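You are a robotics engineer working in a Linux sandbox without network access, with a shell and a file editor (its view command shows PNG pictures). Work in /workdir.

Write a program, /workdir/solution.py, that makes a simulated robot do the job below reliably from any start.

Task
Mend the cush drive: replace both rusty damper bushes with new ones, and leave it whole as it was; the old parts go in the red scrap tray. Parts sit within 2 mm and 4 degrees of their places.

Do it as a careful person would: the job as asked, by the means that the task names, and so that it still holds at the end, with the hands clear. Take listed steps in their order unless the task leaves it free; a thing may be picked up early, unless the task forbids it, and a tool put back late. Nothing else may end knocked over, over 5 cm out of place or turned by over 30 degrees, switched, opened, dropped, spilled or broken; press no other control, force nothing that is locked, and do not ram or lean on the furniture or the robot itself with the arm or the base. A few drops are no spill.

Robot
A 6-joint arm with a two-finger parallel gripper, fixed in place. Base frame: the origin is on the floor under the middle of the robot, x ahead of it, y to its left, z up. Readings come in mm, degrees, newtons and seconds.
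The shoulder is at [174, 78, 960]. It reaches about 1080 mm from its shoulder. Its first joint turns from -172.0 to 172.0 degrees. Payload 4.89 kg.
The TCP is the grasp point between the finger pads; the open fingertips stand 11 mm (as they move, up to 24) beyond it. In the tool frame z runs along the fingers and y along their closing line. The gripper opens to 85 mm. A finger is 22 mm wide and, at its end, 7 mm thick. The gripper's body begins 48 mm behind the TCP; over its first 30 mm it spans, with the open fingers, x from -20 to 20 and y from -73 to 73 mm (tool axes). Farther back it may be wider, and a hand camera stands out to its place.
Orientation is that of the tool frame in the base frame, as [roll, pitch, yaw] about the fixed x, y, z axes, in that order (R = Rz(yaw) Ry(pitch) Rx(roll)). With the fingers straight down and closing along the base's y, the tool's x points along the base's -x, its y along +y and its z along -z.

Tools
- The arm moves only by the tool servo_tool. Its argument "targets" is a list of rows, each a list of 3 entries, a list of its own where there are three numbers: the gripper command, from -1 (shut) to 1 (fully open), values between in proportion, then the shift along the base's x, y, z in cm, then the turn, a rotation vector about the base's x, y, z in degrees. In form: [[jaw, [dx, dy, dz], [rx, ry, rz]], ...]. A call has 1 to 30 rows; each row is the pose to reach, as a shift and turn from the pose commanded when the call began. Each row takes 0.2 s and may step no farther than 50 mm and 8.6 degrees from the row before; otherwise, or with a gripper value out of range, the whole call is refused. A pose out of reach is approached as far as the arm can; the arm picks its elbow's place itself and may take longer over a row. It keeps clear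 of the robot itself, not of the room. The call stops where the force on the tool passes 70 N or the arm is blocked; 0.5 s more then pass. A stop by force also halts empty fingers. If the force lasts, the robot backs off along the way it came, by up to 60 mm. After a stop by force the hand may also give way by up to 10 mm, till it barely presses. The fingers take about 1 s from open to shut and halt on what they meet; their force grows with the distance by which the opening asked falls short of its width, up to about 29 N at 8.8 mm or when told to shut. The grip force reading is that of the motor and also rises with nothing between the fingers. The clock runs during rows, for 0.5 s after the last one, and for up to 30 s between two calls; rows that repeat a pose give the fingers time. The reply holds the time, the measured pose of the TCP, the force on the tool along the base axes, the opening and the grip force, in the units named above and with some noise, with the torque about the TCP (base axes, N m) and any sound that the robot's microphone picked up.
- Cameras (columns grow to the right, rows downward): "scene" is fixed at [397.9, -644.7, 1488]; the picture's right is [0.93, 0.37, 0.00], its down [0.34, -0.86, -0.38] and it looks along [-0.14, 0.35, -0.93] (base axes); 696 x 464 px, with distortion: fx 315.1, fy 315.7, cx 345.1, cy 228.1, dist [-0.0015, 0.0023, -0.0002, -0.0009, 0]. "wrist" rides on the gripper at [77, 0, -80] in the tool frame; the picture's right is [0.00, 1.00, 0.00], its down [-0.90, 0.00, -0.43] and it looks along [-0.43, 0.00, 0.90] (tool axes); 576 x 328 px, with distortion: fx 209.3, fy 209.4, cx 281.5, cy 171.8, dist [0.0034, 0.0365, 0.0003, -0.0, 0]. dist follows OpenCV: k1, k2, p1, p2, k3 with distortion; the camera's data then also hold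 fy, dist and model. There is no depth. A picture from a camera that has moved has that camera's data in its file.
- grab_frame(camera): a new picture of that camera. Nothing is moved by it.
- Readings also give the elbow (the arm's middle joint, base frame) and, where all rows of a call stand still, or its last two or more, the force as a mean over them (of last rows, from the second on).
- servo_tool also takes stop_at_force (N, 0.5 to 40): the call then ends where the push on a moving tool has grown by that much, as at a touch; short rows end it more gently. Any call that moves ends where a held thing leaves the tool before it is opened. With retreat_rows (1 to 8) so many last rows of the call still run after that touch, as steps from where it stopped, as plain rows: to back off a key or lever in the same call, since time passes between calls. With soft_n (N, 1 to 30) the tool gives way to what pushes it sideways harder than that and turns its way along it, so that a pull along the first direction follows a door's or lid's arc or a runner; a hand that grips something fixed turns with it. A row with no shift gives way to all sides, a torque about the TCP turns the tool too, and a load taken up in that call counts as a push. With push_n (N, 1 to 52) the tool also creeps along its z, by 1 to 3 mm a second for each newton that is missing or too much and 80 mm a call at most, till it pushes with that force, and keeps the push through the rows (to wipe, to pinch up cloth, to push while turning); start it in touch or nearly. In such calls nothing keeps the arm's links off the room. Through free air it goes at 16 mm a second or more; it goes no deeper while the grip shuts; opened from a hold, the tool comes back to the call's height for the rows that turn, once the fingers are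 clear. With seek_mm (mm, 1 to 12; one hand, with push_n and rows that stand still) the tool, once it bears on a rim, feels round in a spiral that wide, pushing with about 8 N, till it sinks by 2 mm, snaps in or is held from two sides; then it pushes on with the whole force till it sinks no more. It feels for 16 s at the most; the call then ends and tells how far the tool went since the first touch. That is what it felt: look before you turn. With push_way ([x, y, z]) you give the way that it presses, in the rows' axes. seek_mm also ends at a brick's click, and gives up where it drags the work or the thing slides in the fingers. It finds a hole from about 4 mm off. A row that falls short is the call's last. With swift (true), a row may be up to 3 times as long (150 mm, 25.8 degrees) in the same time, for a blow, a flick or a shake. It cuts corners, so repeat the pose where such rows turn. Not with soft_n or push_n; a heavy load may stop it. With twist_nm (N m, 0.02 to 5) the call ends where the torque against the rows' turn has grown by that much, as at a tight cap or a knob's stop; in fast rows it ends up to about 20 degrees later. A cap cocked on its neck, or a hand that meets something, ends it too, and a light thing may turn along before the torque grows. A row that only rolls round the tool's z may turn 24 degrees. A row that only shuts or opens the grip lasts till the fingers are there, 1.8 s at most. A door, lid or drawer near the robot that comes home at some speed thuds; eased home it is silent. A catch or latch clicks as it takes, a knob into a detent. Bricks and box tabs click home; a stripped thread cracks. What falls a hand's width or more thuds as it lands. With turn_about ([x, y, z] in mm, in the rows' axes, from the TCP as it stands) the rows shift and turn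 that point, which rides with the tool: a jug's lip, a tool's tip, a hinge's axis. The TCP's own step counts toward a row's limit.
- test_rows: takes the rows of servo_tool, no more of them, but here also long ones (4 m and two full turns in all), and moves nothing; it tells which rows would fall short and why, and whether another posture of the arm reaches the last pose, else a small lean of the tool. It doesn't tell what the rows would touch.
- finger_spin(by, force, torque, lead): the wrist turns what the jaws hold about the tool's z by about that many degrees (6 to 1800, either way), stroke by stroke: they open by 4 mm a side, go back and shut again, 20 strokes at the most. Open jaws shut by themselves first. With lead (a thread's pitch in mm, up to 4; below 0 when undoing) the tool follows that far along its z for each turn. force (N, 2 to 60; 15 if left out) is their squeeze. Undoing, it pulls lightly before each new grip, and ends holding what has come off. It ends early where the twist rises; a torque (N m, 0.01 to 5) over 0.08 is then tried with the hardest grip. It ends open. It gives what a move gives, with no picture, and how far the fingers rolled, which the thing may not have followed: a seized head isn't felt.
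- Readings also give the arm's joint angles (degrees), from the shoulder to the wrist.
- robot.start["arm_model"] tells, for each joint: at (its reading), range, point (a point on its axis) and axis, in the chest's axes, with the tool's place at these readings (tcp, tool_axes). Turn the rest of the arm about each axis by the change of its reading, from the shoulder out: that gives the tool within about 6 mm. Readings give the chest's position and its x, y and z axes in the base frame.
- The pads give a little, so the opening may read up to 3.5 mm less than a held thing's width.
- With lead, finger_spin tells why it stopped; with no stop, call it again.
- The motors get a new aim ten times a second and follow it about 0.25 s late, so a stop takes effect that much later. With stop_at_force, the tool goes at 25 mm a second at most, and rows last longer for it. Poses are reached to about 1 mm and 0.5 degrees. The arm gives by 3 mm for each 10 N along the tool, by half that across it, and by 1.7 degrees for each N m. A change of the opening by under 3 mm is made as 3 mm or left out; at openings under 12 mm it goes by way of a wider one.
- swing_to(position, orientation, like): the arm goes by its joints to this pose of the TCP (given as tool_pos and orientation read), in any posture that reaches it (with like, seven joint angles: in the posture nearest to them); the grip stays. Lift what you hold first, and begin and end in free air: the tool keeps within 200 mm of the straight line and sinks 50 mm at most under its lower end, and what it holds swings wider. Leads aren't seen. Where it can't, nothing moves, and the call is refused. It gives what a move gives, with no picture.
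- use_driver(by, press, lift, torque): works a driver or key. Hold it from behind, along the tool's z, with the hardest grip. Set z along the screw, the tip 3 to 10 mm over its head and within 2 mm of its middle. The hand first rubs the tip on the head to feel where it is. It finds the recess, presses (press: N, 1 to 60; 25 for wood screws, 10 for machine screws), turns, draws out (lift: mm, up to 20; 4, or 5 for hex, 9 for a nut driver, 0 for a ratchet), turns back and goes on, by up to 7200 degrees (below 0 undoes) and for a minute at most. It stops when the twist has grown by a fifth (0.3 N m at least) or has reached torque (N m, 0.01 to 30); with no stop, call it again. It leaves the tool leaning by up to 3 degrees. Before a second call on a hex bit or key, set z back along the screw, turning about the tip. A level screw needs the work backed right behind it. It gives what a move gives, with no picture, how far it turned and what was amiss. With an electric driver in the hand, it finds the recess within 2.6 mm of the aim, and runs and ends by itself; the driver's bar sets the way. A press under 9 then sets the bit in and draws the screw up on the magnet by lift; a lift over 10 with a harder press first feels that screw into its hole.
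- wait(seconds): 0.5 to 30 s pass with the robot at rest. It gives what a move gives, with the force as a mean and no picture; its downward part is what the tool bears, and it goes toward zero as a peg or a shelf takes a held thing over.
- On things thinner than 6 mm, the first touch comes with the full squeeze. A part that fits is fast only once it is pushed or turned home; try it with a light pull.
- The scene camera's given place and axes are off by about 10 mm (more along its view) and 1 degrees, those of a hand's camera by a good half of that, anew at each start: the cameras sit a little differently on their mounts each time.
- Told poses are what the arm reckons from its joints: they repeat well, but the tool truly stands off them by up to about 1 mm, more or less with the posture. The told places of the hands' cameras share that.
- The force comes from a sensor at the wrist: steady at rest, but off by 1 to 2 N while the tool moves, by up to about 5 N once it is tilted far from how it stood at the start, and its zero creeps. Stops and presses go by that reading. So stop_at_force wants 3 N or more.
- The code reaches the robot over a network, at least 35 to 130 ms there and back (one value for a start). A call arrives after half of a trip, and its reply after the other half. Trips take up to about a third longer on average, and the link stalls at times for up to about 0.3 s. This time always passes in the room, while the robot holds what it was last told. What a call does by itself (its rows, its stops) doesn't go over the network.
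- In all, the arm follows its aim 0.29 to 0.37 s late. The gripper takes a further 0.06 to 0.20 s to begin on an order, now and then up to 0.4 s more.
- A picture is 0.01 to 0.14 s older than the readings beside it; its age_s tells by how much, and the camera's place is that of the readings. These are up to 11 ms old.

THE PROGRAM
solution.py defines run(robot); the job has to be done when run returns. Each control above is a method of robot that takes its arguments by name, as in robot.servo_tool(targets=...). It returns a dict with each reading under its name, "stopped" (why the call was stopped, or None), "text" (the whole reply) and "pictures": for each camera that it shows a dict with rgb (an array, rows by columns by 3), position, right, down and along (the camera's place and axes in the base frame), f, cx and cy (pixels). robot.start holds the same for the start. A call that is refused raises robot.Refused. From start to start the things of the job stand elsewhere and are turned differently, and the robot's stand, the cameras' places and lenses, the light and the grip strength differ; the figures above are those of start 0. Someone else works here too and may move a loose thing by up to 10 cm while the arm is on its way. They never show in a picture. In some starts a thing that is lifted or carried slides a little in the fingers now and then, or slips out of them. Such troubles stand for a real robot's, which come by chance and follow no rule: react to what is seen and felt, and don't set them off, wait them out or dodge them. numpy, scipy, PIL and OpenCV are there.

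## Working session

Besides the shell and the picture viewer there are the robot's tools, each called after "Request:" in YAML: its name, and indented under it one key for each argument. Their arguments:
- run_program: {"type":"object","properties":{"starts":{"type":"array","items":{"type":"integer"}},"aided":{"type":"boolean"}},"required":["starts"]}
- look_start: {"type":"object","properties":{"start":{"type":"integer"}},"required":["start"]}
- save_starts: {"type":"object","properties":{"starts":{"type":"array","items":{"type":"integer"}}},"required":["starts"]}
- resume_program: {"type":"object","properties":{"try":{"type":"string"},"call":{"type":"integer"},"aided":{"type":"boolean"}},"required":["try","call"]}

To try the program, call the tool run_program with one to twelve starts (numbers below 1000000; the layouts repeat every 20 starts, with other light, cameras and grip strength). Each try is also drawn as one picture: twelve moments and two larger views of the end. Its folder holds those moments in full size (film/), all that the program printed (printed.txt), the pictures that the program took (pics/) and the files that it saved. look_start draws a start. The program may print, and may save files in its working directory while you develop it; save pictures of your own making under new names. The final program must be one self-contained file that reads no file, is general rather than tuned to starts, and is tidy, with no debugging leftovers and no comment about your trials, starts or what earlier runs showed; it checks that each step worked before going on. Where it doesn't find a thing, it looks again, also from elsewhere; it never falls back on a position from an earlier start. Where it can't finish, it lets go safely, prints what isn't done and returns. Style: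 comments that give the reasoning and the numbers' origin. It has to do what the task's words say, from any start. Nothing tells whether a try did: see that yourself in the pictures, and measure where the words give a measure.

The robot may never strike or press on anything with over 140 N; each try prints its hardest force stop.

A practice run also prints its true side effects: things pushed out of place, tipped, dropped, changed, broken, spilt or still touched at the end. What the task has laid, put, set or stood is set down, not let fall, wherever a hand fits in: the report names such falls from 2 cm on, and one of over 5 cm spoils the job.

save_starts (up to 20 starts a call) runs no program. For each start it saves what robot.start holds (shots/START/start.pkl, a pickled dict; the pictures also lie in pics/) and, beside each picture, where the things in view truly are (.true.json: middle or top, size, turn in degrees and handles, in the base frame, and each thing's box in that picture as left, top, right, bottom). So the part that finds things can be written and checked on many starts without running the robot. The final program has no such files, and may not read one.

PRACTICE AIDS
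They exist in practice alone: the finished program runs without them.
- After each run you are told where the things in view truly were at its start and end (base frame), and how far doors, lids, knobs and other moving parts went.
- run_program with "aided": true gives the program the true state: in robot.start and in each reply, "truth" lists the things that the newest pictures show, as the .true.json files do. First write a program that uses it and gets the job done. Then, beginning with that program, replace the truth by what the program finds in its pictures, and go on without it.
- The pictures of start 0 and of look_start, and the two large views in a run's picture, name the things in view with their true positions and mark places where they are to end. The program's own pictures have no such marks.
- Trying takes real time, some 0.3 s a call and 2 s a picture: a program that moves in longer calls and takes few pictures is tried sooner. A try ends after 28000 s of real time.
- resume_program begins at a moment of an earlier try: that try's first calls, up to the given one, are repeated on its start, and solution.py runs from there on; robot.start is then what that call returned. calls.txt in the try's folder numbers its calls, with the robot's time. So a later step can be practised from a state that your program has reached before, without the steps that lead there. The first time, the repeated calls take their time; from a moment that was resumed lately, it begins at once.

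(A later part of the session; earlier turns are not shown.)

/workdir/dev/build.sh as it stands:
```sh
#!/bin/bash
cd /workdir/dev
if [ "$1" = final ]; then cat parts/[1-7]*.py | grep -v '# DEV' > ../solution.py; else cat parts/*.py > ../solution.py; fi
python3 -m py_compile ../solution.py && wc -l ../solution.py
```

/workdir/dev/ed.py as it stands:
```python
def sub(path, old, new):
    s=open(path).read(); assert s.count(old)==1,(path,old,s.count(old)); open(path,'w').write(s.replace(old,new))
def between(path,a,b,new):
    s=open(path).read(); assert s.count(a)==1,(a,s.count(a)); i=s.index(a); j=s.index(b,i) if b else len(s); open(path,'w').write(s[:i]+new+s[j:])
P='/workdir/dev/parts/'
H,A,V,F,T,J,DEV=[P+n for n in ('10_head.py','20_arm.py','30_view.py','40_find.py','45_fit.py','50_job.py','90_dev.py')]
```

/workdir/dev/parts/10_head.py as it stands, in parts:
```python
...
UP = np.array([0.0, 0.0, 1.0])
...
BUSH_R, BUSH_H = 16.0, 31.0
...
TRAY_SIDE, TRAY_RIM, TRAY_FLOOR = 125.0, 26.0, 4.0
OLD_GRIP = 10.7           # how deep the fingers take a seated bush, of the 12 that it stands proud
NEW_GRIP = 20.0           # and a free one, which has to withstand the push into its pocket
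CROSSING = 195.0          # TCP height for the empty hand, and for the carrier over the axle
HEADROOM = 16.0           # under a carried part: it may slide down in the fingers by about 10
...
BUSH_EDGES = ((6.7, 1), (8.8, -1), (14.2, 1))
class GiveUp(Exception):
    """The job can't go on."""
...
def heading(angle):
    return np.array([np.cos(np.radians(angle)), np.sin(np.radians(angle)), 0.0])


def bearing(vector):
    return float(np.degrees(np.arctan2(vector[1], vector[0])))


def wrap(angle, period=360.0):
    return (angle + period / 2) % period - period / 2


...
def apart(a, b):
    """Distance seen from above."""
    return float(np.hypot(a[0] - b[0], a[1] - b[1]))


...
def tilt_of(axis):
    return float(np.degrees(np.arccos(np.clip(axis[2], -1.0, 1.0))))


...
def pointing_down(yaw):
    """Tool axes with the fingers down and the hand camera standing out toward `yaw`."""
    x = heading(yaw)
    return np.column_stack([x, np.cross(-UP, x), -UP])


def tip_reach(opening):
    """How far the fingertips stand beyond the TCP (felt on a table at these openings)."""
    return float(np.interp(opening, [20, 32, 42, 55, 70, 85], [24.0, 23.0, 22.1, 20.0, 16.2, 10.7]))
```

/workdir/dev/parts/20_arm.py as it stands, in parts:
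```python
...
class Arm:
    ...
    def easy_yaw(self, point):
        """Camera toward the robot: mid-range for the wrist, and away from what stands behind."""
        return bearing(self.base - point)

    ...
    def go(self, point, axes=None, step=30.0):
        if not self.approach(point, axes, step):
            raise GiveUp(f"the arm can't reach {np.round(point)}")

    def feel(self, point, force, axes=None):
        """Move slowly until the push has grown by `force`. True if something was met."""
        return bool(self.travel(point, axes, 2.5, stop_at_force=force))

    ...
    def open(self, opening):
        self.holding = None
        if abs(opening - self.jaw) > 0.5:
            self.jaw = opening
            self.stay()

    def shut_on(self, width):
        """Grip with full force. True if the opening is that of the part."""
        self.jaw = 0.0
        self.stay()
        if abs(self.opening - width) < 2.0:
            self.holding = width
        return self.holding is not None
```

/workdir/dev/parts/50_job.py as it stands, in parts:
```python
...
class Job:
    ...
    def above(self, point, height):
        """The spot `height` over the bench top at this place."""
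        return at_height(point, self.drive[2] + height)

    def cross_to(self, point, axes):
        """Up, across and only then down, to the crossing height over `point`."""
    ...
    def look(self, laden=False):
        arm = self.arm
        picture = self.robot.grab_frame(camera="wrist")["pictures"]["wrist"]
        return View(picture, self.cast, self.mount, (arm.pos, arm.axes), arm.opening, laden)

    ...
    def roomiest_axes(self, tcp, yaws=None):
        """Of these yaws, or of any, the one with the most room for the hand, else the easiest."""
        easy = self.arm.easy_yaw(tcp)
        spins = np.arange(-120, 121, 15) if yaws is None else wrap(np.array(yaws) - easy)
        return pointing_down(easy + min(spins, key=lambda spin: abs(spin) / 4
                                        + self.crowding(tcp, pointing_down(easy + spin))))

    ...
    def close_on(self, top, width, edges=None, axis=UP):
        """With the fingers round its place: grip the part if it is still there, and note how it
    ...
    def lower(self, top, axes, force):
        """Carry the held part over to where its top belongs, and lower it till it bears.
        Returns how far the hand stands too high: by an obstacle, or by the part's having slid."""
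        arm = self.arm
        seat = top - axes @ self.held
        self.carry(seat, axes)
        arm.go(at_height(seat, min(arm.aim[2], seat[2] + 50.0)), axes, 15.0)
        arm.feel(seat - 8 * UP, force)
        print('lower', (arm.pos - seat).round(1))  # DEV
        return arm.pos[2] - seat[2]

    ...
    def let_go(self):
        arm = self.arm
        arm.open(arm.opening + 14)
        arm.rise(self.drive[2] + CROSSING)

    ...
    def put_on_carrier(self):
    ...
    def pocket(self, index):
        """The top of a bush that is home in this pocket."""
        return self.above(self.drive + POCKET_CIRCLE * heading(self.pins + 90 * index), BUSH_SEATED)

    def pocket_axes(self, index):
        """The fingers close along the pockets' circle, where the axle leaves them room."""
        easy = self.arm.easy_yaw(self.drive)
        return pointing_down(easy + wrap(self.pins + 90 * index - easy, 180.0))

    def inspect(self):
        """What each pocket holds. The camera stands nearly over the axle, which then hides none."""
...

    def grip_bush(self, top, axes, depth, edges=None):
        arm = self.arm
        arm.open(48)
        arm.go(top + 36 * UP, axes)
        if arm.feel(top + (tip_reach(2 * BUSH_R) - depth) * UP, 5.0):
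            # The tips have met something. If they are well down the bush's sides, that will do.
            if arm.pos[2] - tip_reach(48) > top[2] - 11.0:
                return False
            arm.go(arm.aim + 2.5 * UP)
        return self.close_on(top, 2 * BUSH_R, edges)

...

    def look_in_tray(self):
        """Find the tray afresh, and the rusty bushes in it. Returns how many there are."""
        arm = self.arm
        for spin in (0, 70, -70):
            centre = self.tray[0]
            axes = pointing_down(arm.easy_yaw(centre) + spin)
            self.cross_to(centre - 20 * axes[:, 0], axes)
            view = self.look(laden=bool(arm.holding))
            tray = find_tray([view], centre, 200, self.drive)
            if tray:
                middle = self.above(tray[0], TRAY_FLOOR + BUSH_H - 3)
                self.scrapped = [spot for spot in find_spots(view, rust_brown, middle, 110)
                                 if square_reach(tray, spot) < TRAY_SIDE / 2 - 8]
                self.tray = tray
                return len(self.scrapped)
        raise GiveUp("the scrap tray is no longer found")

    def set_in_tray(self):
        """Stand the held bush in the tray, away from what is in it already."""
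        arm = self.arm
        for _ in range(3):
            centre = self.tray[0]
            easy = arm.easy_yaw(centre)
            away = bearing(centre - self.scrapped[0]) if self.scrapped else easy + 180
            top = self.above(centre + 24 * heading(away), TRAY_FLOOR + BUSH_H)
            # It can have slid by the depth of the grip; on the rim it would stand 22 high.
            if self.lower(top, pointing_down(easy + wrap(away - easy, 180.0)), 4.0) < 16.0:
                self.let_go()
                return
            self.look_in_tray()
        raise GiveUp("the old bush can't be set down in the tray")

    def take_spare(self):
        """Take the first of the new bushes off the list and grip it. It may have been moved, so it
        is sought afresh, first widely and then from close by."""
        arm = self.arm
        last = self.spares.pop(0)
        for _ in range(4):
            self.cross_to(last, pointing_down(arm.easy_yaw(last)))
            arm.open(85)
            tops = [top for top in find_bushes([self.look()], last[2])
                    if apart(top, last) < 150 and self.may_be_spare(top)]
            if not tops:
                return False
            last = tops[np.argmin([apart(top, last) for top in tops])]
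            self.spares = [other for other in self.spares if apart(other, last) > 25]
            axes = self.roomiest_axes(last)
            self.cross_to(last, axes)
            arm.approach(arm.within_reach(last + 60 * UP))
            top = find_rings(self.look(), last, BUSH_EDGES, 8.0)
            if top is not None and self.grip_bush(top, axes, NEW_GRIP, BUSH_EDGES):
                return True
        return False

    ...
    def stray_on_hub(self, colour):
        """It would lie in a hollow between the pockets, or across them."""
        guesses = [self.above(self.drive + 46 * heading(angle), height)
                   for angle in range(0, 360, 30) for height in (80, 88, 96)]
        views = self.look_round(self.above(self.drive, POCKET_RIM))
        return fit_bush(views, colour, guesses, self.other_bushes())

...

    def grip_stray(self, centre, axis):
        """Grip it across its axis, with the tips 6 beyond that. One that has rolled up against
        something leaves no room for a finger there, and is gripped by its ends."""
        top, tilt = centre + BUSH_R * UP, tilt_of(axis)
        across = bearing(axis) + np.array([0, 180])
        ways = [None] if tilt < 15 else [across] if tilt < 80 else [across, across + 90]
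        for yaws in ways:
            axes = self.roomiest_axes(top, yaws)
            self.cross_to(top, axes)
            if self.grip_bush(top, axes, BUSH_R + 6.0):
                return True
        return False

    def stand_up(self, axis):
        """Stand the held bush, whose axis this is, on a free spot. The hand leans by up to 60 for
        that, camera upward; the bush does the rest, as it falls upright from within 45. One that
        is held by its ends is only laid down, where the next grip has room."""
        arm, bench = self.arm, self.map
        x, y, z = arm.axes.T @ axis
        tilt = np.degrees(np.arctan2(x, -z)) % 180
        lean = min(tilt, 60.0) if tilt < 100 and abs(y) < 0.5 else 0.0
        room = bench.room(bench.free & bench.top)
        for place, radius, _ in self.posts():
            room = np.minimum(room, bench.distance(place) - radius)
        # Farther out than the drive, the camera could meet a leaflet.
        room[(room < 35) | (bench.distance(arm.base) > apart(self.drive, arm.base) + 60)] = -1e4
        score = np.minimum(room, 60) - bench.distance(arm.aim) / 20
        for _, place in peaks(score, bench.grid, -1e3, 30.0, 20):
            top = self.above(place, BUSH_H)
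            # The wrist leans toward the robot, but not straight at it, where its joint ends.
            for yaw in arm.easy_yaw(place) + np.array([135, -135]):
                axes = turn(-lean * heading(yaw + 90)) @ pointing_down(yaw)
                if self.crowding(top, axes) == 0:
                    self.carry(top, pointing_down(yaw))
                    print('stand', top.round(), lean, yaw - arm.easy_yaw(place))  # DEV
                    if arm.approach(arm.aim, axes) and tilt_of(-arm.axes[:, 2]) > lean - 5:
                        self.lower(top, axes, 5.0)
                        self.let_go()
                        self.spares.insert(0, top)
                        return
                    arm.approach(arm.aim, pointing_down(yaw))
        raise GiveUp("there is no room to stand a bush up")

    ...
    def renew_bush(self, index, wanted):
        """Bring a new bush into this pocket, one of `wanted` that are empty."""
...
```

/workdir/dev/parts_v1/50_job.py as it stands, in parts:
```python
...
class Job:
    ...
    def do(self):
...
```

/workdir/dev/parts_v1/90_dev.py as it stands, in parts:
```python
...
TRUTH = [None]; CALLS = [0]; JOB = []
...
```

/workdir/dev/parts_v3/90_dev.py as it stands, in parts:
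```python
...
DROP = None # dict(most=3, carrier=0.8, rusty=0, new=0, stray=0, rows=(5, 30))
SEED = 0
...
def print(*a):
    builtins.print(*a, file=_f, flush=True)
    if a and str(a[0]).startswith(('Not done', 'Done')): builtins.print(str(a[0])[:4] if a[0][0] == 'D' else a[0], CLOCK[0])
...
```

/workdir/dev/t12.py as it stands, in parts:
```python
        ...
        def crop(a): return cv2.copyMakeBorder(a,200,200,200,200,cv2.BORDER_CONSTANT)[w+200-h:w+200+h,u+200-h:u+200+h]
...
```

View /workdir/runs/031_start125/film.png

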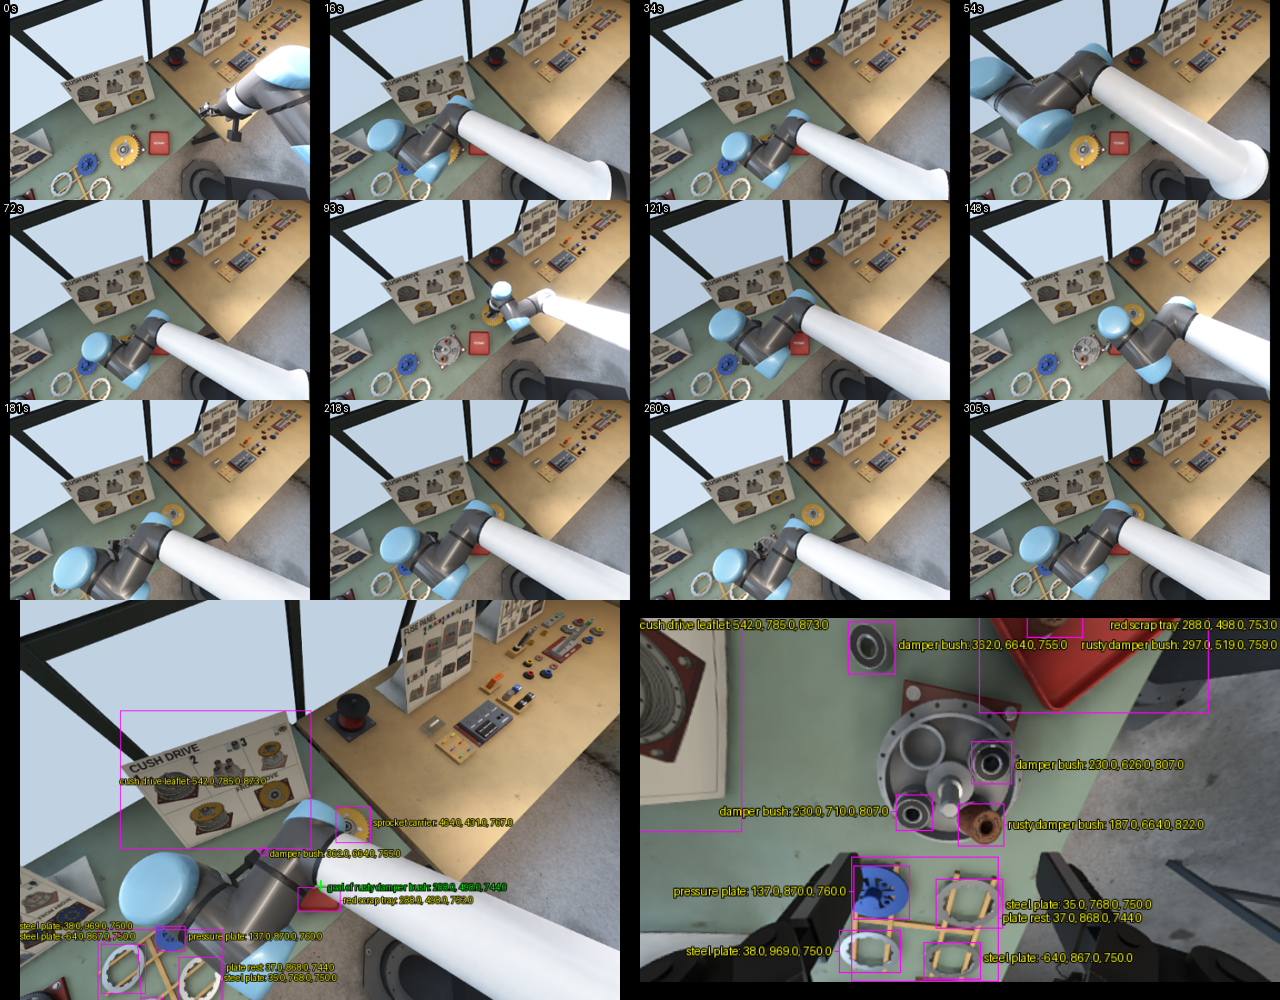

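```bash
cd /workdir && cat dev/parts/90_dev.py; cat dev/mont.py; sed -n 60,75p runs/031_start125/calls.txt
```

```text
# DEV logging wrapper
import pickle, sys, traceback
QUALITY = []
DROP = None # dict(most=3, carrier=0.8, rusty=0, new=0, stray=0, rows=(5, 30))
SEED = 0
import builtins
_f = open('dev.txt', 'w')
def print(*a):
    builtins.print(*a, file=_f, flush=True)
    if a and str(a[0]).startswith(('Not done', 'Done')): builtins.print(str(a[0])[:4] if a[0][0] == 'D' else a[0], CLOCK[0])
LOG = []
_look = Job.look
def _logged(self, *a, **k):
    v = _look(self, *a, **k)
    tag = sys._getframe(1).f_code.co_name
    LOG.append(dict(tag=tag, pic=v.picture, p=self.arm.pos.copy(), R=self.arm.axes.copy(), opening=self.arm.opening,
                    held=self.arm.holding, laden=bool(k.get('laden')), corr=self.mount.correction.copy(), truth=TRUTH[0]))
    if QUALITY: print('   q', QUALITY); QUALITY.clear()
    if self.carrier is not None: PARKED[0] = self.carrier
    print(f'[view {len(LOG)-1} {tag} call {CALLS[0]}]')
    return v
Job.look = _logged
PARKED = [None]; CLOCK = [0]; TRUTH = [None]; CALLS = [0]; JOB = []
_init = Job.__init__
def _init2(self, robot): _init(self, robot); JOB.append(self)
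Job.__init__ = _init2
class _Spy:
    def __init__(s, robot):
        s.r = robot; s.start = robot.start; s.Refused = robot.Refused
        s.dropped = s.was = False; s.carry = -1
        rng = np.random.default_rng(int(abs(np.sum(robot.start['pictures']['wrist']['position']) * 1000 + robot.start['pictures']['wrist']['f'] * 100)) + SEED)
        s.rng = rng; s.left = None; s.count = 0
    def grab_frame(s, **k):
        rep = s.r.grab_frame(**k); CALLS[0] += 1; TRUTH[0] = rep.get('truth'); return rep
    def servo_tool(s, **k):
        drop = False
        f = sys._getframe(1); stack = []
        while f: stack.append(f.f_code.co_name); f = f.f_back
        arm = JOB[0].arm
        if 'shut_on' in stack:
            s.left = None
            first = 'grip_in_pocket' in stack or 'take_spare' in stack
            if DROP and s.count < DROP['most'] and s.rng.random() < DROP['carrier' if 'grip_carrier' in stack else 'rusty' if 'grip_in_pocket' in stack else 'new' if first else 'stray']:
                s.left = int(s.rng.integers(*DROP['rows']))
        if s.left is not None and arm.holding and 'carry' in stack:
            rows = k['targets']
            if s.left < len(rows):
                n = s.left; jaw = (arm.holding + 9) / 42.5 - 1; s.left = None; s.count += 1
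                k = dict(targets=rows[:n] + [[jaw] + r[1:] for r in rows[n:n + 3]]); drop = True
                print('DROP', arm.holding, [n for n in stack if n in ('scrap_bush', 'renew_bush', 'take_off_carrier', 'put_on_carrier')])
            else: s.left -= len(rows)
        rep = s.r.servo_tool(**k); CALLS[0] += 1
        if drop: rep = dict(rep, stopped='the held thing left the tool; the commanded pose is now the measured one'); JOB[0].arm.jaw = JOB[0].arm.holding + 9
        o = {a: b for a, b in k.items() if a != 'targets'}
        f = sys._getframe(1); names = []
        while f and len(names) < 9: names.append(f.f_code.co_name); f = f.f_back
        who = [n for n in names if n not in ('send', 'travel', 'go', 'approach', 'stay', 'feel', 'rise', 'creep')][0]
        print(f" {CALLS[0]} {who} n={len(k['targets'])} {o or ''} p={rep['tool_pos']} o={rep['orientation']} F={rep['contact_force']} w={rep['opening']} g={rep['grip_force']} {(rep['stopped'] or '')[:60]} {rep.get('sound','')}{[l[45:130] for l in rep['text'].splitlines() if 'out of reach' in l] or ''}{[l for l in rep['text'].splitlines() if 'sound' in l or 'heard' in l] or ''}")
        if 'left the tool' in (rep['stopped'] or '') and not drop: builtins.print('SLIP', who, JOB[0].arm.holding, 'call', CALLS[0], (np.array(rep['tool_pos']) - JOB[0].drive).round(), 'from', (JOB[0].source[0] - JOB[0].drive).round())
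        CLOCK[0] = rep['clock']
        return rep
    def __getattr__(s, n):
        def call(**k): CALLS[0] += 1; return getattr(s.r, n)(**k)
        return call
_run = run
def run(robot):
    try:
        resumed(_Spy(robot)) if RESUME else _run(_Spy(robot))
    finally:
        if QUALITY: print('   q', QUALITY)
        j = JOB[0]
        state = {k: v for k, v in j.__dict__.items() if k not in ('robot', 'arm', 'map', 'mount') and not callable(v)}
        state = {k: v for k, v in state.items() if isinstance(v, (np.ndarray, float, int, tuple, type(None))) or k in ('spares', 'pockets')}
        pickle.dump(dict(log=LOG, start=robot.start, state=state, told=(j.mount.told_pos, j.mount.told_axes), corr=j.mount.correction, parked=PARKED[0]), open('log.pkl', 'wb'))
RESUME = ('024_start102', """
job.spares = SP; job.look_in_tray(); print(job.scrapped)
stray = job.stray_on_hub(rust_brown) or job.stray_on_bench(rust_brown)
assert job.grip_stray(*stray); job.set_in_tray(); print(job.look_in_tray())
worn = [i for i, s in enumerate(job.inspect()) if s == 'empty']
for n, i in enumerate(worn): job.renew_bush(i, len(worn) - n)
job.put_on_carrier()
""")
RESUME = None
def resumed(robot):
    D = pickle.load(open(f'/workdir/runs/{RESUME[0]}/log.pkl', 'rb')); L = D['log']
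    now = robot.start; robot.start = D['start']
    job = Job(robot); job.arm.note(now); job.arm.aim, job.arm.aim_axes, job.arm.jaw = job.arm.pos, job.arm.axes, job.arm.opening
    job.__dict__.update(D['state']); job.mount.correction = D['corr']
    tags = [e['tag'] for e in L]; a = max(i for i, t in enumerate(tags) if t == 'measure_drive') + 1; b = tags.index('sight')
    views = [View(e['pic'], job.cast, job.mount, (e['p'], e['R']), e['opening']) for e in L[a:b]]
    job.map = BenchMap(views, job.drive); job.stops = [at_height(v.tool[0] - 40 * v.tool[1][:, 0], job.drive[2]) for v in views]
    job.carrier = job.carrier if job.carrier is not None else D['parked']
    SP = [t for t in find_bushes(views, job.drive[2] + BUSH_H) if job.map.at(job.map.top, t) and job.may_be_spare(t)]
    try:
        exec(RESUME[1], dict(globals(), job=job, SP=SP)); print('Done')
    except GiveUp as why: print('Not done', why); builtins.print(why)
def aftermath(job):
    arm = job.arm; arm.holding = None
    if job.drive is None: return
    arm.open(85); arm.stay(5); at = arm.aim.copy(); arm.rise(job.drive[2] + 290)
    v = job.look_down_on(at, job.drive[2] + 290)
    for t in TRUTH[0] or []:
        if 'bush' in t['name'] or 'carrier' in t['name']:
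            d = np.array(t['centre']) - job.drive
            if not (t['tilt'] < 3 and (abs(d[2] - 67) < 2 or abs(d[2] - 19) < 2)): builtins.print(t['name'], d.round(), 'r', np.hypot(*d[:2]).round(), 'tilt', t['tilt'])
    easy = arm.easy_yaw(at)
    for spin in (-70, 70, 0):
        axes = pointing_down(easy + spin)
        arm.go(arm.within_reach(job.above(at, 215)), axes); job.look()
BIAS = 0
_ease = Job.ease_in
def _biased(self, top, axes, entry, enough):
    if BIAS:
        rng = np.random.default_rng(int(abs(self.drive[0]) * 1000) + CALLS[0])
        off = BIAS * heading(rng.uniform(0, 360)); yaw = rng.choice([-2, 2]) if entry > 30 else 0
        print('bias', off.round(1), yaw); top = top + off; axes = turn(yaw * UP) @ axes
    return _ease(self, top, axes, entry, enough)
Job.ease_in = _biased
import sys,cv2,numpy as np
def mont(files,cols,out,scale=1.0,labels=None):
    ims=[cv2.imread(f) if isinstance(f,str) else f for f in files]
    ims=[cv2.resize(i,None,fx=scale,fy=scale,interpolation=cv2.INTER_CUBIC if scale>1 else cv2.INTER_AREA) for i in ims]
    h=max(i.shape[0] for i in ims);w=max(i.shape[1] for i in ims)
    rows=(len(ims)+cols-1)//cols
    M=np.zeros((rows*h,cols*w,3),np.uint8)
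    for k,i in enumerate(ims):
        r,c=divmod(k,cols);M[r*h:r*h+i.shape[0],c*w:c*w+i.shape[1]]=i
        cv2.putText(M,str(labels[k] if labels else k),(c*w+3,r*h+15),0,0.5,(0,255,255),1)
    cv2.imwrite(out,M)
if __name__=='__main__':
    mont(sys.argv[4:],int(sys.argv[2]),sys.argv[1],float(sys.argv[3]),[f.split('/')[-1][:-4] for f in sys.argv[4:]])
60 100.7 s servo_tool
61 101.7 s servo_tool
62 101.8 s grab_frame
63 104.8 s servo_tool
64 106.4 s servo_tool
65 106.6 s grab_frame
66 109.6 s servo_tool
67 109.8 s grab_frame
68 112.6 s servo_tool
69 112.8 s grab_frame
70 115.4 s servo_tool
71 115.5 s grab_frame
72 117.8 s servo_tool
73 118.0 s grab_frame
74 121.0 s servo_tool
75 122.6 s servo_tool
```

```bash
cd /workdir && python3 - <<'EOF'
from PIL import Image
import json
ims=[]
for n in ('123','125','127','137','139','141'):
    im=Image.open(f'runs/031_start125/pics/{n}_wrist.png').crop((160,0,420,240)).resize((520,480),Image.LANCZOS); ims.append(im)
M=Image.new('RGB',(1560,960))
for i,im in enumerate(ims): M.paste(im,((i%3)*520,(i//3)*480))
M.save('dev/m125.png')
EOF
```

```text
(no output)
```

View /workdir/dev/m125.png

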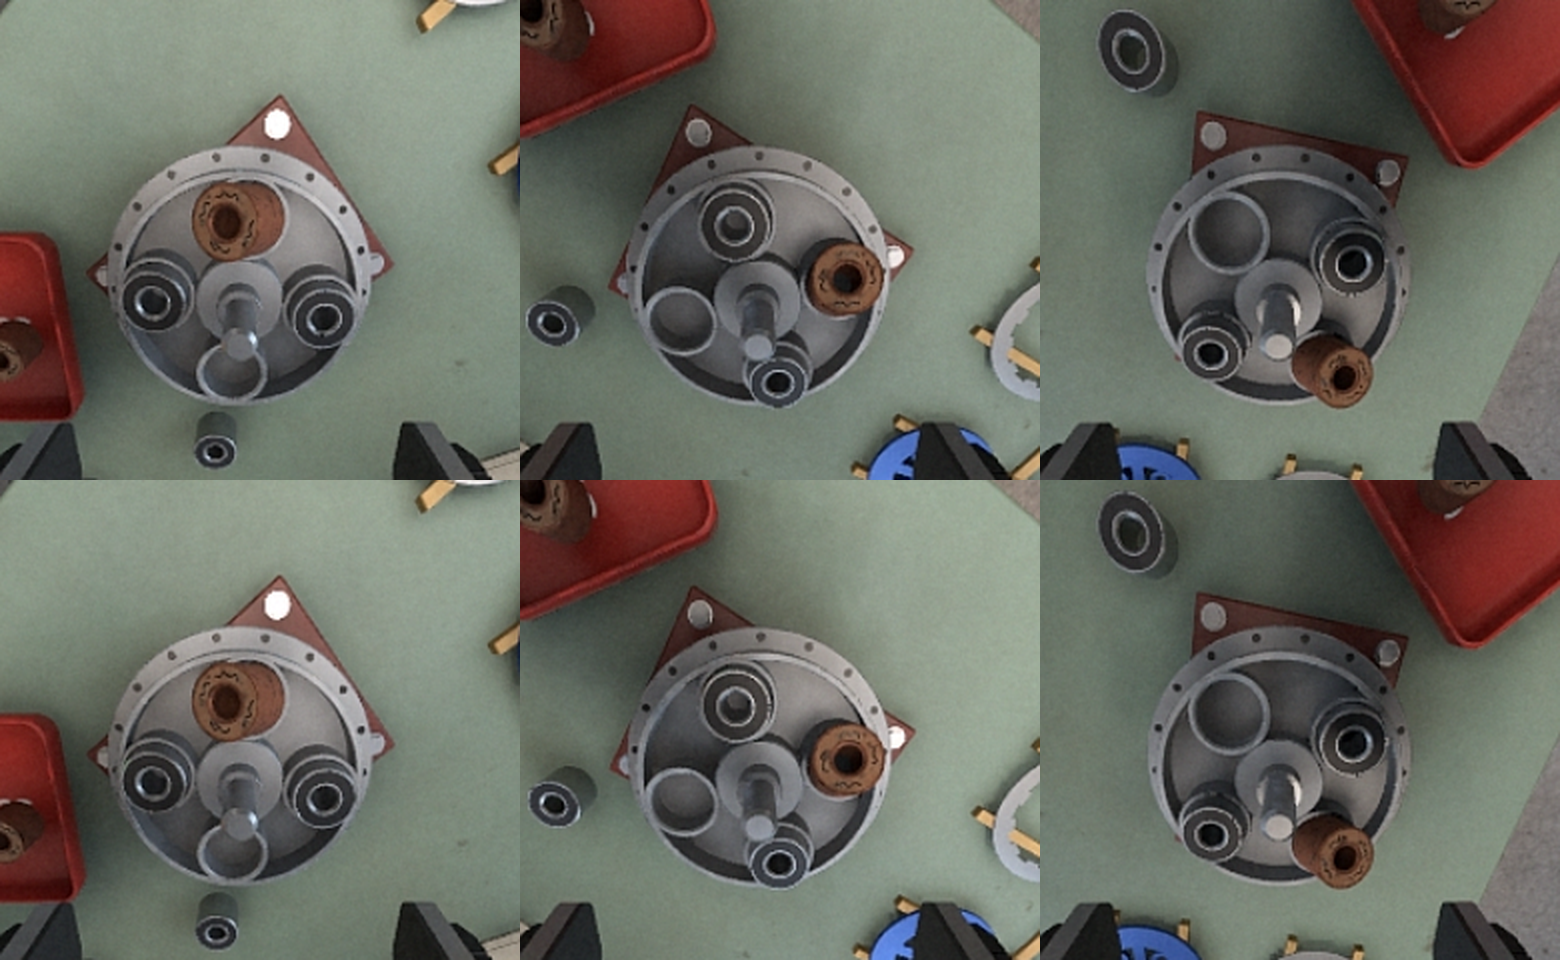

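```bash
cd /workdir && cp solution.py dev/final_v3.py && dev/build.sh
```

```text
1591 ../solution.py
```

Request:
run_program:
  starts: [125]
  aided: true

```text
start 125: the program ran to its end; ended at 420 s after 211 calls; force stops 0; side effects: none; picture: runs/032_start125/film.png
truly, at the start (base frame, mm): damper bush middle [362.0, 664.0, 755.0], turned -18.0 degrees; damper bush middle [440.0, 559.0, 755.0], turned 132.0 degrees; damper bush middle [230.0, 626.0, 807.0], turned -45.0 degrees; sprocket carrier middle [230.0, 668.0, 829.0], turned -45.0 degrees; cush scrap top [288.0, 498.0, 744.0], turned -84.0 degrees; red scrap tray middle [288.0, 498.0, 753.0], turned -84.0 degrees
truly, at the end (base frame, mm): sprocket carrier middle [230.0, 668.0, 829.0], turned -45.0 degrees; rusty damper bush middle [300.0, 519.0, 759.0], turned 21.0 degrees; rusty damper bush middle [274.0, 477.0, 759.0], turned 13.0 degrees; cush scrap top [288.0, 498.0, 744.0], turned -84.0 degrees; red scrap tray middle [288.0, 498.0, 753.0], turned -84.0 degrees; steel plate middle [35.0, 768.0, 750.0], turned -24.0 degrees; pressure plate middle [137.0, 870.0, 760.0], turned -35.0 degrees; plate rest middle [37.0, 868.0, 744.0], turned -45.0 degrees; cush drive leaflet middle [542.0, 785.0, 873.0], turned -59.0 degrees; steel plate middle [-64.0, 867.0, 750.0], turned -38.0 degrees; steel plate middle [38.0, 969.0, 750.0], turned -10.0 degrees
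Done 419.9
```

```bash
cd /workdir/dev && python3 - <<'EOF'
from ed import *
between(DEV,"RESUME = ('024_start102'","def resumed",'''RESUME = ('032_start125', """
job.spares = SP; job.scrapped = [np.array([297., 519., 772.])]
stray = job.stray_on_hub(rust_brown); builtins.print(stray, tilt_of(stray[1]), bearing(stray[1]), job.drive, job.pins)
builtins.print([t for t in TRUTH[0] or [] if 'rusty' in t['name']])
builtins.print(job.grip_stray(*stray)); job.look()
""")
''')
EOF
cd ..; dev/build.sh
```

```text
1588 ../solution.py
```

Request:
resume_program:
  try: "031_start125"
  call: 96
  aided: true

```text
start 125: the program crashed; ended at 165 s after 0 calls; force stops 0; side effects: none; picture: runs/033_start125/film.png
truly, at the start (base frame, mm): damper bush middle [362.0, 664.0, 755.0], turned -18.0 degrees; damper bush middle [440.0, 559.0, 755.0], turned 132.0 degrees; damper bush middle [230.0, 626.0, 807.0], turned -45.0 degrees; sprocket carrier middle [230.0, 668.0, 829.0], turned -45.0 degrees; cush scrap top [288.0, 498.0, 744.0], turned -84.0 degrees; red scrap tray middle [288.0, 498.0, 753.0], turned -84.0 degrees
truly, at the end (base frame, mm): damper bush middle [362.0, 664.0, 755.0], turned -18.0 degrees; damper bush middle [230.0, 710.0, 807.0], turned -45.0 degrees; damper bush middle [230.0, 626.0, 807.0], turned -45.0 degrees; sprocket carrier middle [464.0, 431.0, 767.0], turned -44.0 degrees; rusty damper bush middle [297.0, 519.0, 759.0], turned 21.0 degrees; rusty damper bush middle [187.0, 664.0, 822.0], turned -44.0 degrees; cush scrap top [288.0, 498.0, 744.0], turned -84.0 degrees; steel plate middle [35.0, 768.0, 750.0], turned -24.0 degrees; red scrap tray middle [288.0, 498.0, 753.0], turned -84.0 degrees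; pressure plate middle [137.0, 870.0, 760.0], turned -35.0 degrees; plate rest middle [37.0, 868.0, 744.0], turned -45.0 degrees; steel plate middle [-64.0, 867.0, 750.0], turned -38.0 degrees; cush drive leaflet middle [542.0, 785.0, 873.0], turned -59.0 degrees; steel plate middle [38.0, 969.0, 750.0], turned -10.0 degrees
Traceback (most recent call last):
  File "solution.py", line 1541, in run
    resumed(_Spy(robot)) if RESUME else _run(_Spy(robot))
            ~~~~^^^^^^^
  File "solution.py", line 1504, in __init__
    rng = np.random.default_rng(int(abs(np.sum(robot.start['pictures']['wrist']['position']) * 1000 + robot.start['pictures']['wrist']['f'] * 100)) + SEED)
                                               ~~~~~~~~~~~~~~~~~~~~~~~^^^^^^^^^
KeyError: 'wrist'

During handling of the above exception, another exception occurred:

Traceback (most recent call last):
  File "solution.py", line 1544, in run
    j = JOB[0]
        ~~~^^^
IndexError: list index out of range
```

```bash
cd /workdir/dev && python3 - <<'EOF'
from ed import *
sub(DEV,"""        rng = np.random.default_rng(int(abs(np.sum(robot.start['pictures']['wrist']['position']) * 1000 + robot.start['pictures']['wrist']['f'] * 100)) + SEED)
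""","""        w = robot.start['pictures'].get('wrist', dict(position=[1], f=1))
        rng = np.random.default_rng(int(abs(np.sum(w['position']) * 1000 + w['f'] * 100)) + SEED)
""")
EOF
cd ..; dev/build.sh
```

```text
1589 ../solution.py
```

Request:
resume_program:
  try: "031_start125"
  call: 96
  aided: true

```text
start 125: the program ran to its end; ended at 188 s after 12 calls; force stops 0; side effects: none; picture: runs/034_start125/film.png
truly, at the start (base frame, mm): damper bush middle [362.0, 664.0, 755.0], turned -18.0 degrees; damper bush middle [440.0, 559.0, 755.0], turned 132.0 degrees; damper bush middle [230.0, 626.0, 807.0], turned -45.0 degrees; sprocket carrier middle [230.0, 668.0, 829.0], turned -45.0 degrees; cush scrap top [288.0, 498.0, 744.0], turned -84.0 degrees; red scrap tray middle [288.0, 498.0, 753.0], turned -84.0 degrees
truly, at the end (base frame, mm): damper bush middle [362.0, 664.0, 755.0], turned -18.0 degrees; damper bush middle [230.0, 710.0, 807.0], turned -45.0 degrees; damper bush middle [440.0, 559.0, 755.0], turned 132.0 degrees; damper bush middle [230.0, 626.0, 807.0], turned -45.0 degrees; sprocket carrier middle [464.0, 431.0, 767.0], turned -44.0 degrees; rusty damper bush middle [297.0, 519.0, 759.0], turned 21.0 degrees; rusty damper bush middle [187.0, 664.0, 822.0], turned -44.0 degrees; steel plate middle [35.0, 768.0, 750.0], turned -24.0 degrees; red scrap tray middle [288.0, 498.0, 753.0], turned -84.0 degrees; pressure plate middle [137.0, 870.0, 760.0], turned -35.0 degrees; plate rest middle [37.0, 868.0, 744.0], turned -45.0 degrees; steel plate middle [-64.0, 867.0, 750.0], turned -38.0 degrees; steel plate middle [38.0, 969.0, 750.0], turned -10.0 degrees; cush drive leaflet middle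 [542.0, 785.0, 873.0], turned -59.0 degrees
(array([188.6303664 , 661.77544537, 830.47703342]), array([ 0.01873963, -0.35500398,  0.93467695])) 20.823983607065443 -86.97832624969949 [229.79051446 668.15762459 739.85391213] -0.030709252600608528
[{'name': 'rusty damper bush', 'centre': [297.0, 519.0, 759.0], 'size': [32.0, 32.0, 31.0], 'yaw': 21.0, 'tilt': 0, 'foot_top_z': [744.0, 775.0]}, {'name': 'rusty damper bush', 'centre': [187.0, 664.0, 822.0], 'size': [32.0, 32.0, 31.0], 'yaw': -44.0, 'tilt': 24, 'foot_top_z': [798.0, 845.0]}]
False
Done 187.9
```

```bash
cd /workdir; cat runs/034_start125/dev.txt | cut -c1-250
```

```text
 1 cross_to n=2  p=[229.8, 667.9, 935.2] o=[179.9, 0.0, -174.3] F=[-0.2, 0.0, -0.4] w=14.1 g=0.0  
 2 open n=1  p=[229.9, 667.9, 935.2] o=[179.9, 0.1, -174.3] F=[-0.3, -0.1, -0.2] w=85.1 g=0.0  
   q [('bush', [439.0, 560.0, 771.0], 0.77), ('bush', [362.0, 664.0, 771.0], 0.74)]
[view 0 look_round call 3]
 4 cross_to n=11  p=[230.0, 667.9, 935.3] o=[179.7, 0.1, -104.5] F=[-0.4, 0.3, -0.6] w=85.1 g=0.0  
[view 1 look_round call 5]
 6 cross_to n=11  p=[229.9, 668.0, 935.3] o=[-180.0, 0.2, -34.3] F=[0.1, 0.2, 0.0] w=85.1 g=0.0  
[view 2 look_round call 7]
 8 cross_to n=8  p=[188.9, 661.7, 935.3] o=[-179.8, 0.1, -86.9] F=[0.3, 0.3, 0.1] w=85.1 g=0.0  
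 9 open n=1  p=[188.8, 661.7, 935.3] o=[-179.9, 0.1, -86.9] F=[0.6, 0.2, 0.2] w=48.3 g=0.0  
 10 grip_bush n=2  p=[188.8, 661.8, 883.1] o=[-180.0, -0.1, -86.9] F=[0.2, 0.1, -0.3] w=48.3 g=0.1  
 11 grip_bush n=15 {'stop_at_force': 5.0} p=[188.2, 662.0, 876.5] o=[-179.9, -0.1, -86.9] F=[-0.3, -0.3, 0.4] w=48.3 g=0.1 stopped in row 6: the force on the tool changed by as much a 
   q [('stray', np.float64(0.39), np.float64(0.74), [188.6, 661.8, 830.5], 21, -87)]
[view 3 <module> call 12]
Done
```

```bash
cd /workdir/dev && python3 - <<'EOF'
from ed import *
between(J,"    def grip_bush(self","    def look_in_tray",'''    def grip_bush(self, top, axes, depth, opening, edges=None):
        arm = self.arm
        arm.open(opening)
        arm.go(top + 36 * UP, axes)
        if arm.feel(top + (tip_reach(2 * BUSH_R) - depth) * UP, 5.0):
            # The tips have met something. If they are well down the bush's sides, that will do.
            if arm.pos[2] - tip_reach(opening) > top[2] - 11.0:
                return False
            arm.go(arm.aim + 2.5 * UP)
        return self.close_on(top, 2 * BUSH_R, edges)

    def grip_in_pocket(self, index):
        top, axes = self.pocket(index), self.pocket_axes(index)
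        self.cross_to(top, axes)
        return self.grip_bush(top, axes, OLD_GRIP, WIDE)

''')
sub(J,"self.grip_bush(top, axes, NEW_GRIP, BUSH_EDGES)","self.grip_bush(top, axes, NEW_GRIP, SNUG, BUSH_EDGES)")
between(J,"    def grip_stray(self","    def stand_up",'''    def grip_stray(self, centre, axis):
        """Grip it across its axis, with the tips 6 beyond that. Where the axle or something else
        leaves no room for a finger, they close along its lean instead: that rights a bush that
        is cocked in a pocket, and takes a lying one by its ends."""
        top, across = centre + BUSH_R * UP, bearing(axis) + np.array([0, 180])
        ways = [(None, WIDE)] if tilt_of(axis) < 15 else [(across, SNUG), (across + 90, WIDE)]
        for yaws, opening in ways:
            axes = self.roomiest_axes(top, yaws)
            self.cross_to(top, axes)
            if self.grip_bush(top, axes, BUSH_R + 6.0, opening):
                return True
        return False

''')
sub(H,"CROSSING = 195.0 ","SNUG, WIDE = 48.0, 56.0   # openings round a bush: 32 wide as it stands, up to 45 if it leans\nCROSSING = 195.0 ")
between(DEV,"RESUME = ('032_start125'","def resumed",'''RESUME = ('032_start125', """
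job.spares = SP; job.look_in_tray(); print(job.scrapped)
stray = job.stray_on_hub(rust_brown)
assert job.grip_stray(*stray); job.set_in_tray(); builtins.print(job.look_in_tray())
worn = [i for i, s in enumerate(job.inspect()) if s == 'empty']
for n, i in enumerate(worn): job.renew_bush(i, len(worn) - n)
job.put_on_carrier()
""")
''')
EOF
cd ..; dev/build.sh
```

```text
1592 ../solution.py
```

Request:
resume_program:
  try: "031_start125"
  call: 96
  aided: true

```text
start 125: the program ran to its end; ended at 463 s after 137 calls; force stops 0; side effects: none; picture: runs/035_start125/film.png
truly, at the start (base frame, mm): damper bush middle [362.0, 664.0, 755.0], turned -18.0 degrees; damper bush middle [440.0, 559.0, 755.0], turned 132.0 degrees; damper bush middle [230.0, 626.0, 807.0], turned -45.0 degrees; sprocket carrier middle [230.0, 668.0, 829.0], turned -45.0 degrees; cush scrap top [288.0, 498.0, 744.0], turned -84.0 degrees; red scrap tray middle [288.0, 498.0, 753.0], turned -84.0 degrees
truly, at the end (base frame, mm): sprocket carrier middle [230.0, 668.0, 829.0], turned -45.0 degrees; rusty damper bush middle [297.0, 519.0, 759.0], turned 21.0 degrees; rusty damper bush middle [275.0, 475.0, 759.0], turned 15.0 degrees; cush scrap top [288.0, 498.0, 744.0], turned -84.0 degrees; red scrap tray middle [288.0, 498.0, 753.0], turned -84.0 degrees; steel plate middle [35.0, 768.0, 750.0], turned -24.0 degrees; pressure plate middle [137.0, 870.0, 760.0], turned -35.0 degrees; plate rest middle [37.0, 868.0, 744.0], turned -45.0 degrees; cush drive leaflet middle [542.0, 785.0, 873.0], turned -59.0 degrees; steel plate middle [-64.0, 867.0, 750.0], turned -38.0 degrees; steel plate middle [38.0, 969.0, 750.0], turned -10.0 degrees
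2
Done 462.9
```

```bash
cd /workdir; sed -n 1,45p runs/035_start125/dev.txt | cut -c1-220
```

```text
 1 cross_to n=10  p=[295.4, 515.1, 935.3] o=[179.7, 0.2, -114.6] F=[0.2, 0.3, -0.6] w=14.1 g=0.0  
   q [('bush', [439.0, 560.0, 771.0], 0.77), ('bush', [362.0, 664.0, 771.0], 0.74)]
[view 0 look_in_tray call 2]
[array([296.79051446, 519.15762459, 771.85391213])]
 3 cross_to n=9  p=[229.0, 668.4, 935.2] o=[-179.7, 0.1, -174.1] F=[0.2, -0.1, -0.2] w=14.1 g=0.1  
 4 open n=1  p=[228.9, 668.5, 935.4] o=[-179.8, 0.0, -174.1] F=[0.3, -0.1, -0.1] w=85.1 g=0.0  
   q [('tray', 0.73), ('spots', [0.8])]
[view 1 look_round call 5]
 6 cross_to n=10  p=[230.0, 668.7, 935.1] o=[-179.9, 0.0, -104.4] F=[0.1, -0.2, -0.1] w=85.1 g=0.0  
[view 2 look_round call 7]
 8 cross_to n=11  p=[230.0, 668.7, 935.0] o=[180.0, 0.1, -34.1] F=[0.3, -0.2, -0.4] w=85.1 g=0.0  
[view 3 look_round call 9]
 10 cross_to n=8  p=[188.3, 661.6, 935.2] o=[-179.8, 0.0, -86.3] F=[0.7, 0.1, -0.4] w=85.1 g=0.1  
 11 open n=1  p=[188.2, 661.6, 935.2] o=[-179.8, 0.0, -86.3] F=[0.7, 0.2, -0.4] w=48.3 g=0.1  
 12 grip_bush n=2  p=[188.3, 661.3, 882.5] o=[-179.9, 0.0, -86.3] F=[0.2, 0.7, -0.1] w=48.3 g=0.0  
 13 grip_bush n=15 {'stop_at_force': 5.0} p=[187.9, 661.6, 876.1] o=[-179.7, 0.0, -86.3] F=[0.0, 0.4, -0.2] w=48.3 g=0.1 stopped in row 5: the force on the tool changed by as much a 
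 14 cross_to n=6  p=[188.0, 661.4, 935.2] o=[-179.8, 0.0, -86.3] F=[0.4, 0.1, -0.7] w=48.3 g=0.1  
 15 cross_to n=13  p=[188.5, 661.2, 934.5] o=[-180.0, 0.0, -176.6] F=[0.3, -0.3, -0.3] w=48.3 g=0.0  
 16 open n=1  p=[188.5, 661.2, 934.6] o=[-180.0, 0.0, -176.6] F=[0.2, -0.4, -0.3] w=56.3 g=0.0  
 17 grip_bush n=2  p=[188.8, 661.6, 882.5] o=[-180.0, 0.0, -176.6] F=[0.2, 0.2, 0.2] w=56.3 g=0.0  
 18 grip_bush n=15 {'stop_at_force': 5.0} p=[188.2, 661.6, 847.4] o=[-180.0, 0.0, -176.6] F=[0.4, 0.0, 0.2] w=56.3 g=0.0  
 19 shut_on n=1  p=[187.7, 662.5, 849.9] o=[179.6, 0.0, -176.6] F=[-2.1, 1.6, 4.2] w=33.6 g=26.2  
 20 carry n=4  p=[188.1, 661.6, 872.9] o=[-180.0, 0.0, -176.6] F=[0.5, -0.2, -1.5] w=32.0 g=27.4  
 21 carry n=6  p=[238.3, 555.3, 872.7] o=[-180.0, 0.0, -176.6] F=[0.3, -0.5, -0.8] w=32.0 g=26.9  
 22 carry n=4  p=[238.5, 555.6, 821.3] o=[-180.0, 0.0, -176.6] F=[0.3, 0.0, -0.5] w=32.0 g=27.1  
 23 carry n=9  p=[250.6, 528.7, 821.3] o=[179.9, -0.2, -114.4] F=[0.4, 0.6, -0.9] w=32.0 g=26.5  
 24 carry n=3  p=[275.5, 475.0, 822.0] o=[179.8, -0.2, -114.4] F=[0.2, 0.7, -1.3] w=32.0 g=27.1  
 25 lower n=1  p=[275.6, 475.1, 822.1] o=[179.9, -0.2, -114.4] F=[0.5, 0.9, -1.2] w=32.0 g=27.3  
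 26 lower n=21 {'stop_at_force': 4.0} p=[275.7, 475.1, 792.5] o=[179.8, -0.2, -114.4] F=[0.3, -0.2, -1.4] w=32.0 g=26.6 stopped in row 15: the force on the tool changed by as much  
lower [-0.1 -0.1 14.2]
 27 open n=1  p=[275.7, 475.1, 792.7] o=[179.8, -0.2, -114.4] F=[0.4, -0.1, -0.5] w=46.1 g=0.0  
 28 let_go n=15  p=[275.7, 475.0, 935.0] o=[179.9, -0.1, -114.4] F=[0.3, 0.0, -0.7] w=46.1 g=0.0  
 29 cross_to n=2  p=[295.1, 515.2, 934.5] o=[179.9, -0.2, -114.4] F=[0.7, -0.6, -0.4] w=46.1 g=0.1  
   q [('stray', np.float64(0.39), np.float64(0.73), [188.3, 661.6, 830.4], 22, -86)]
[view 4 look_in_tray call 30]
 31 cross_to n=7  p=[242.1, 716.6, 934.9] o=[180.0, 0.1, -104.3] F=[0.9, -0.8, -0.2] w=46.1 g=0.2  
 32 open n=1  p=[242.4, 716.5, 935.0] o=[180.0, 0.1, -104.3] F=[0.6, -0.9, -0.1] w=85.1 g=0.0  
   q [('tray', 0.69), ('spots', [0.81, 0.76])]
[view 5 inspect call 33]
 34 cross_to n=9  p=[439.7, 560.0, 935.0] o=[179.8, 0.1, -124.3] F=[0.4, 0.0, 0.2] w=85.1 g=0.0  
   q [(0.25, 0.51, [-0.56, 0.18, 1.16]), (0.79, 0.96, [0.42, -0.01, 0.08]), (0.22, 0.35, [0.04, -0.06, 0.63]), (0.77, 0.95, [0.68, -0.11, 0.14])]
[view 6 take_spare call 35]
 36 cross_to n=1  p=[439.8, 559.0, 935.0] o=[179.9, 0.1, -124.3] F=[0.6, -0.3, 0.1] w=85.1 g=0.0  
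 37 take_spare n=4  p=[440.3, 559.2, 831.1] o=[179.9, 0.0, -124.3] F=[0.5, 0.0, 0.1] w=85.1 g=0.1  
   q [('bush', [440.0, 559.0, 771.0], 0.76), ('bush', [362.0, 664.0, 771.0], 0.75)]
```

```bash
cd /workdir/dev && python3 - <<'EOF'
from ed import *
sub(A,'''        """Grip with full force. True if the opening is that of the part."""''',
      '''        """Grip with full force. True if the opening is that of the part, held a little askew at
        the worst."""''')
sub(A,"        if abs(self.opening - width) < 2.0:","        if width - 2.0 < self.opening < width + 4.0:")
sub(J,"        arm.feel(seat - 8 * UP, force)","        arm.feel(seat - HEADROOM * UP, force)")
sub(J,'''            if self.grip_bush(top, axes, BUSH_R + 6.0, opening):
                return True
''','''            if self.grip_bush(top, axes, BUSH_R + 6.0, opening):
                # Its height is the least sure: with its foot hidden, it seems up to 9 too high.
                self.held[2] += 6.0
                return True
''')
between(J,"    def set_in_tray","    def take_spare",'''    def set_in_tray(self):
        """Stand the held bush in the tray, away from what is in it already."""
        arm = self.arm
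        # It can have slid by the depth of the grip; on the rim it would stand 22 high.
        allowed = 16.0
        for _ in range(3):
            centre = self.tray[0]
            easy = arm.easy_yaw(centre)
            away = bearing(centre - self.scrapped[0]) if self.scrapped else easy + 180
            top = self.above(centre + 24 * heading(away), TRAY_FLOOR + BUSH_H)
            if self.lower(top, pointing_down(easy + wrap(away - easy, 180.0)), 4.0) < allowed:
                self.let_go()
                return
            # If the tray is where it was, it isn't the rim, and the bush only hangs low.
            self.look_in_tray()
            allowed = 26.0 if apart(centre, self.tray[0]) < 10.0 else 16.0
        raise GiveUp("the old bush can't be set down in the tray")

''')
# fixture: drops only while the TCP is over the hub
sub(DEV,"""        if s.left is not None and arm.holding and 'carry' in stack:
            rows = k['targets']
""","""        if s.left is not None and arm.holding and DROP.get('hub'):
            rows = k['targets']; j = JOB[0]
            P = [arm.aim + 10 * np.array(r[1]) for r in rows]
            ok = [i for i, p in enumerate(P) if apart(p, j.drive) < 75 and p[2] - j.drive[2] > 122 and not (set(k) - {'targets'})]
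            if ok and s.rng.random() < 0.6:
                n = int(s.rng.choice(ok)); jaw = (arm.holding + 9) / 42.5 - 1; s.left = None; s.count += 1
                k = dict(targets=rows[:n] + [[jaw] + r[1:] for r in rows[n:n + 1]]); drop = True
                print('DROP', arm.holding, (P[n] - j.drive).round(), [n for n in stack if n in ('scrap_bush', 'renew_bush')])
        elif s.left is not None and arm.holding and 'carry' in stack:
            rows = k['targets']
""")
sub(DEV,"DROP = None #","DROP = dict(most=4, carrier=0, rusty=0.7, new=0.7, stray=0, rows=(5, 30), hub=True) #")
sub(DEV,'''""")
def resumed''','''""")
RESUME = None
def resumed''')
EOF
cd ..; dev/build.sh
```

```text
1607 ../solution.py
```

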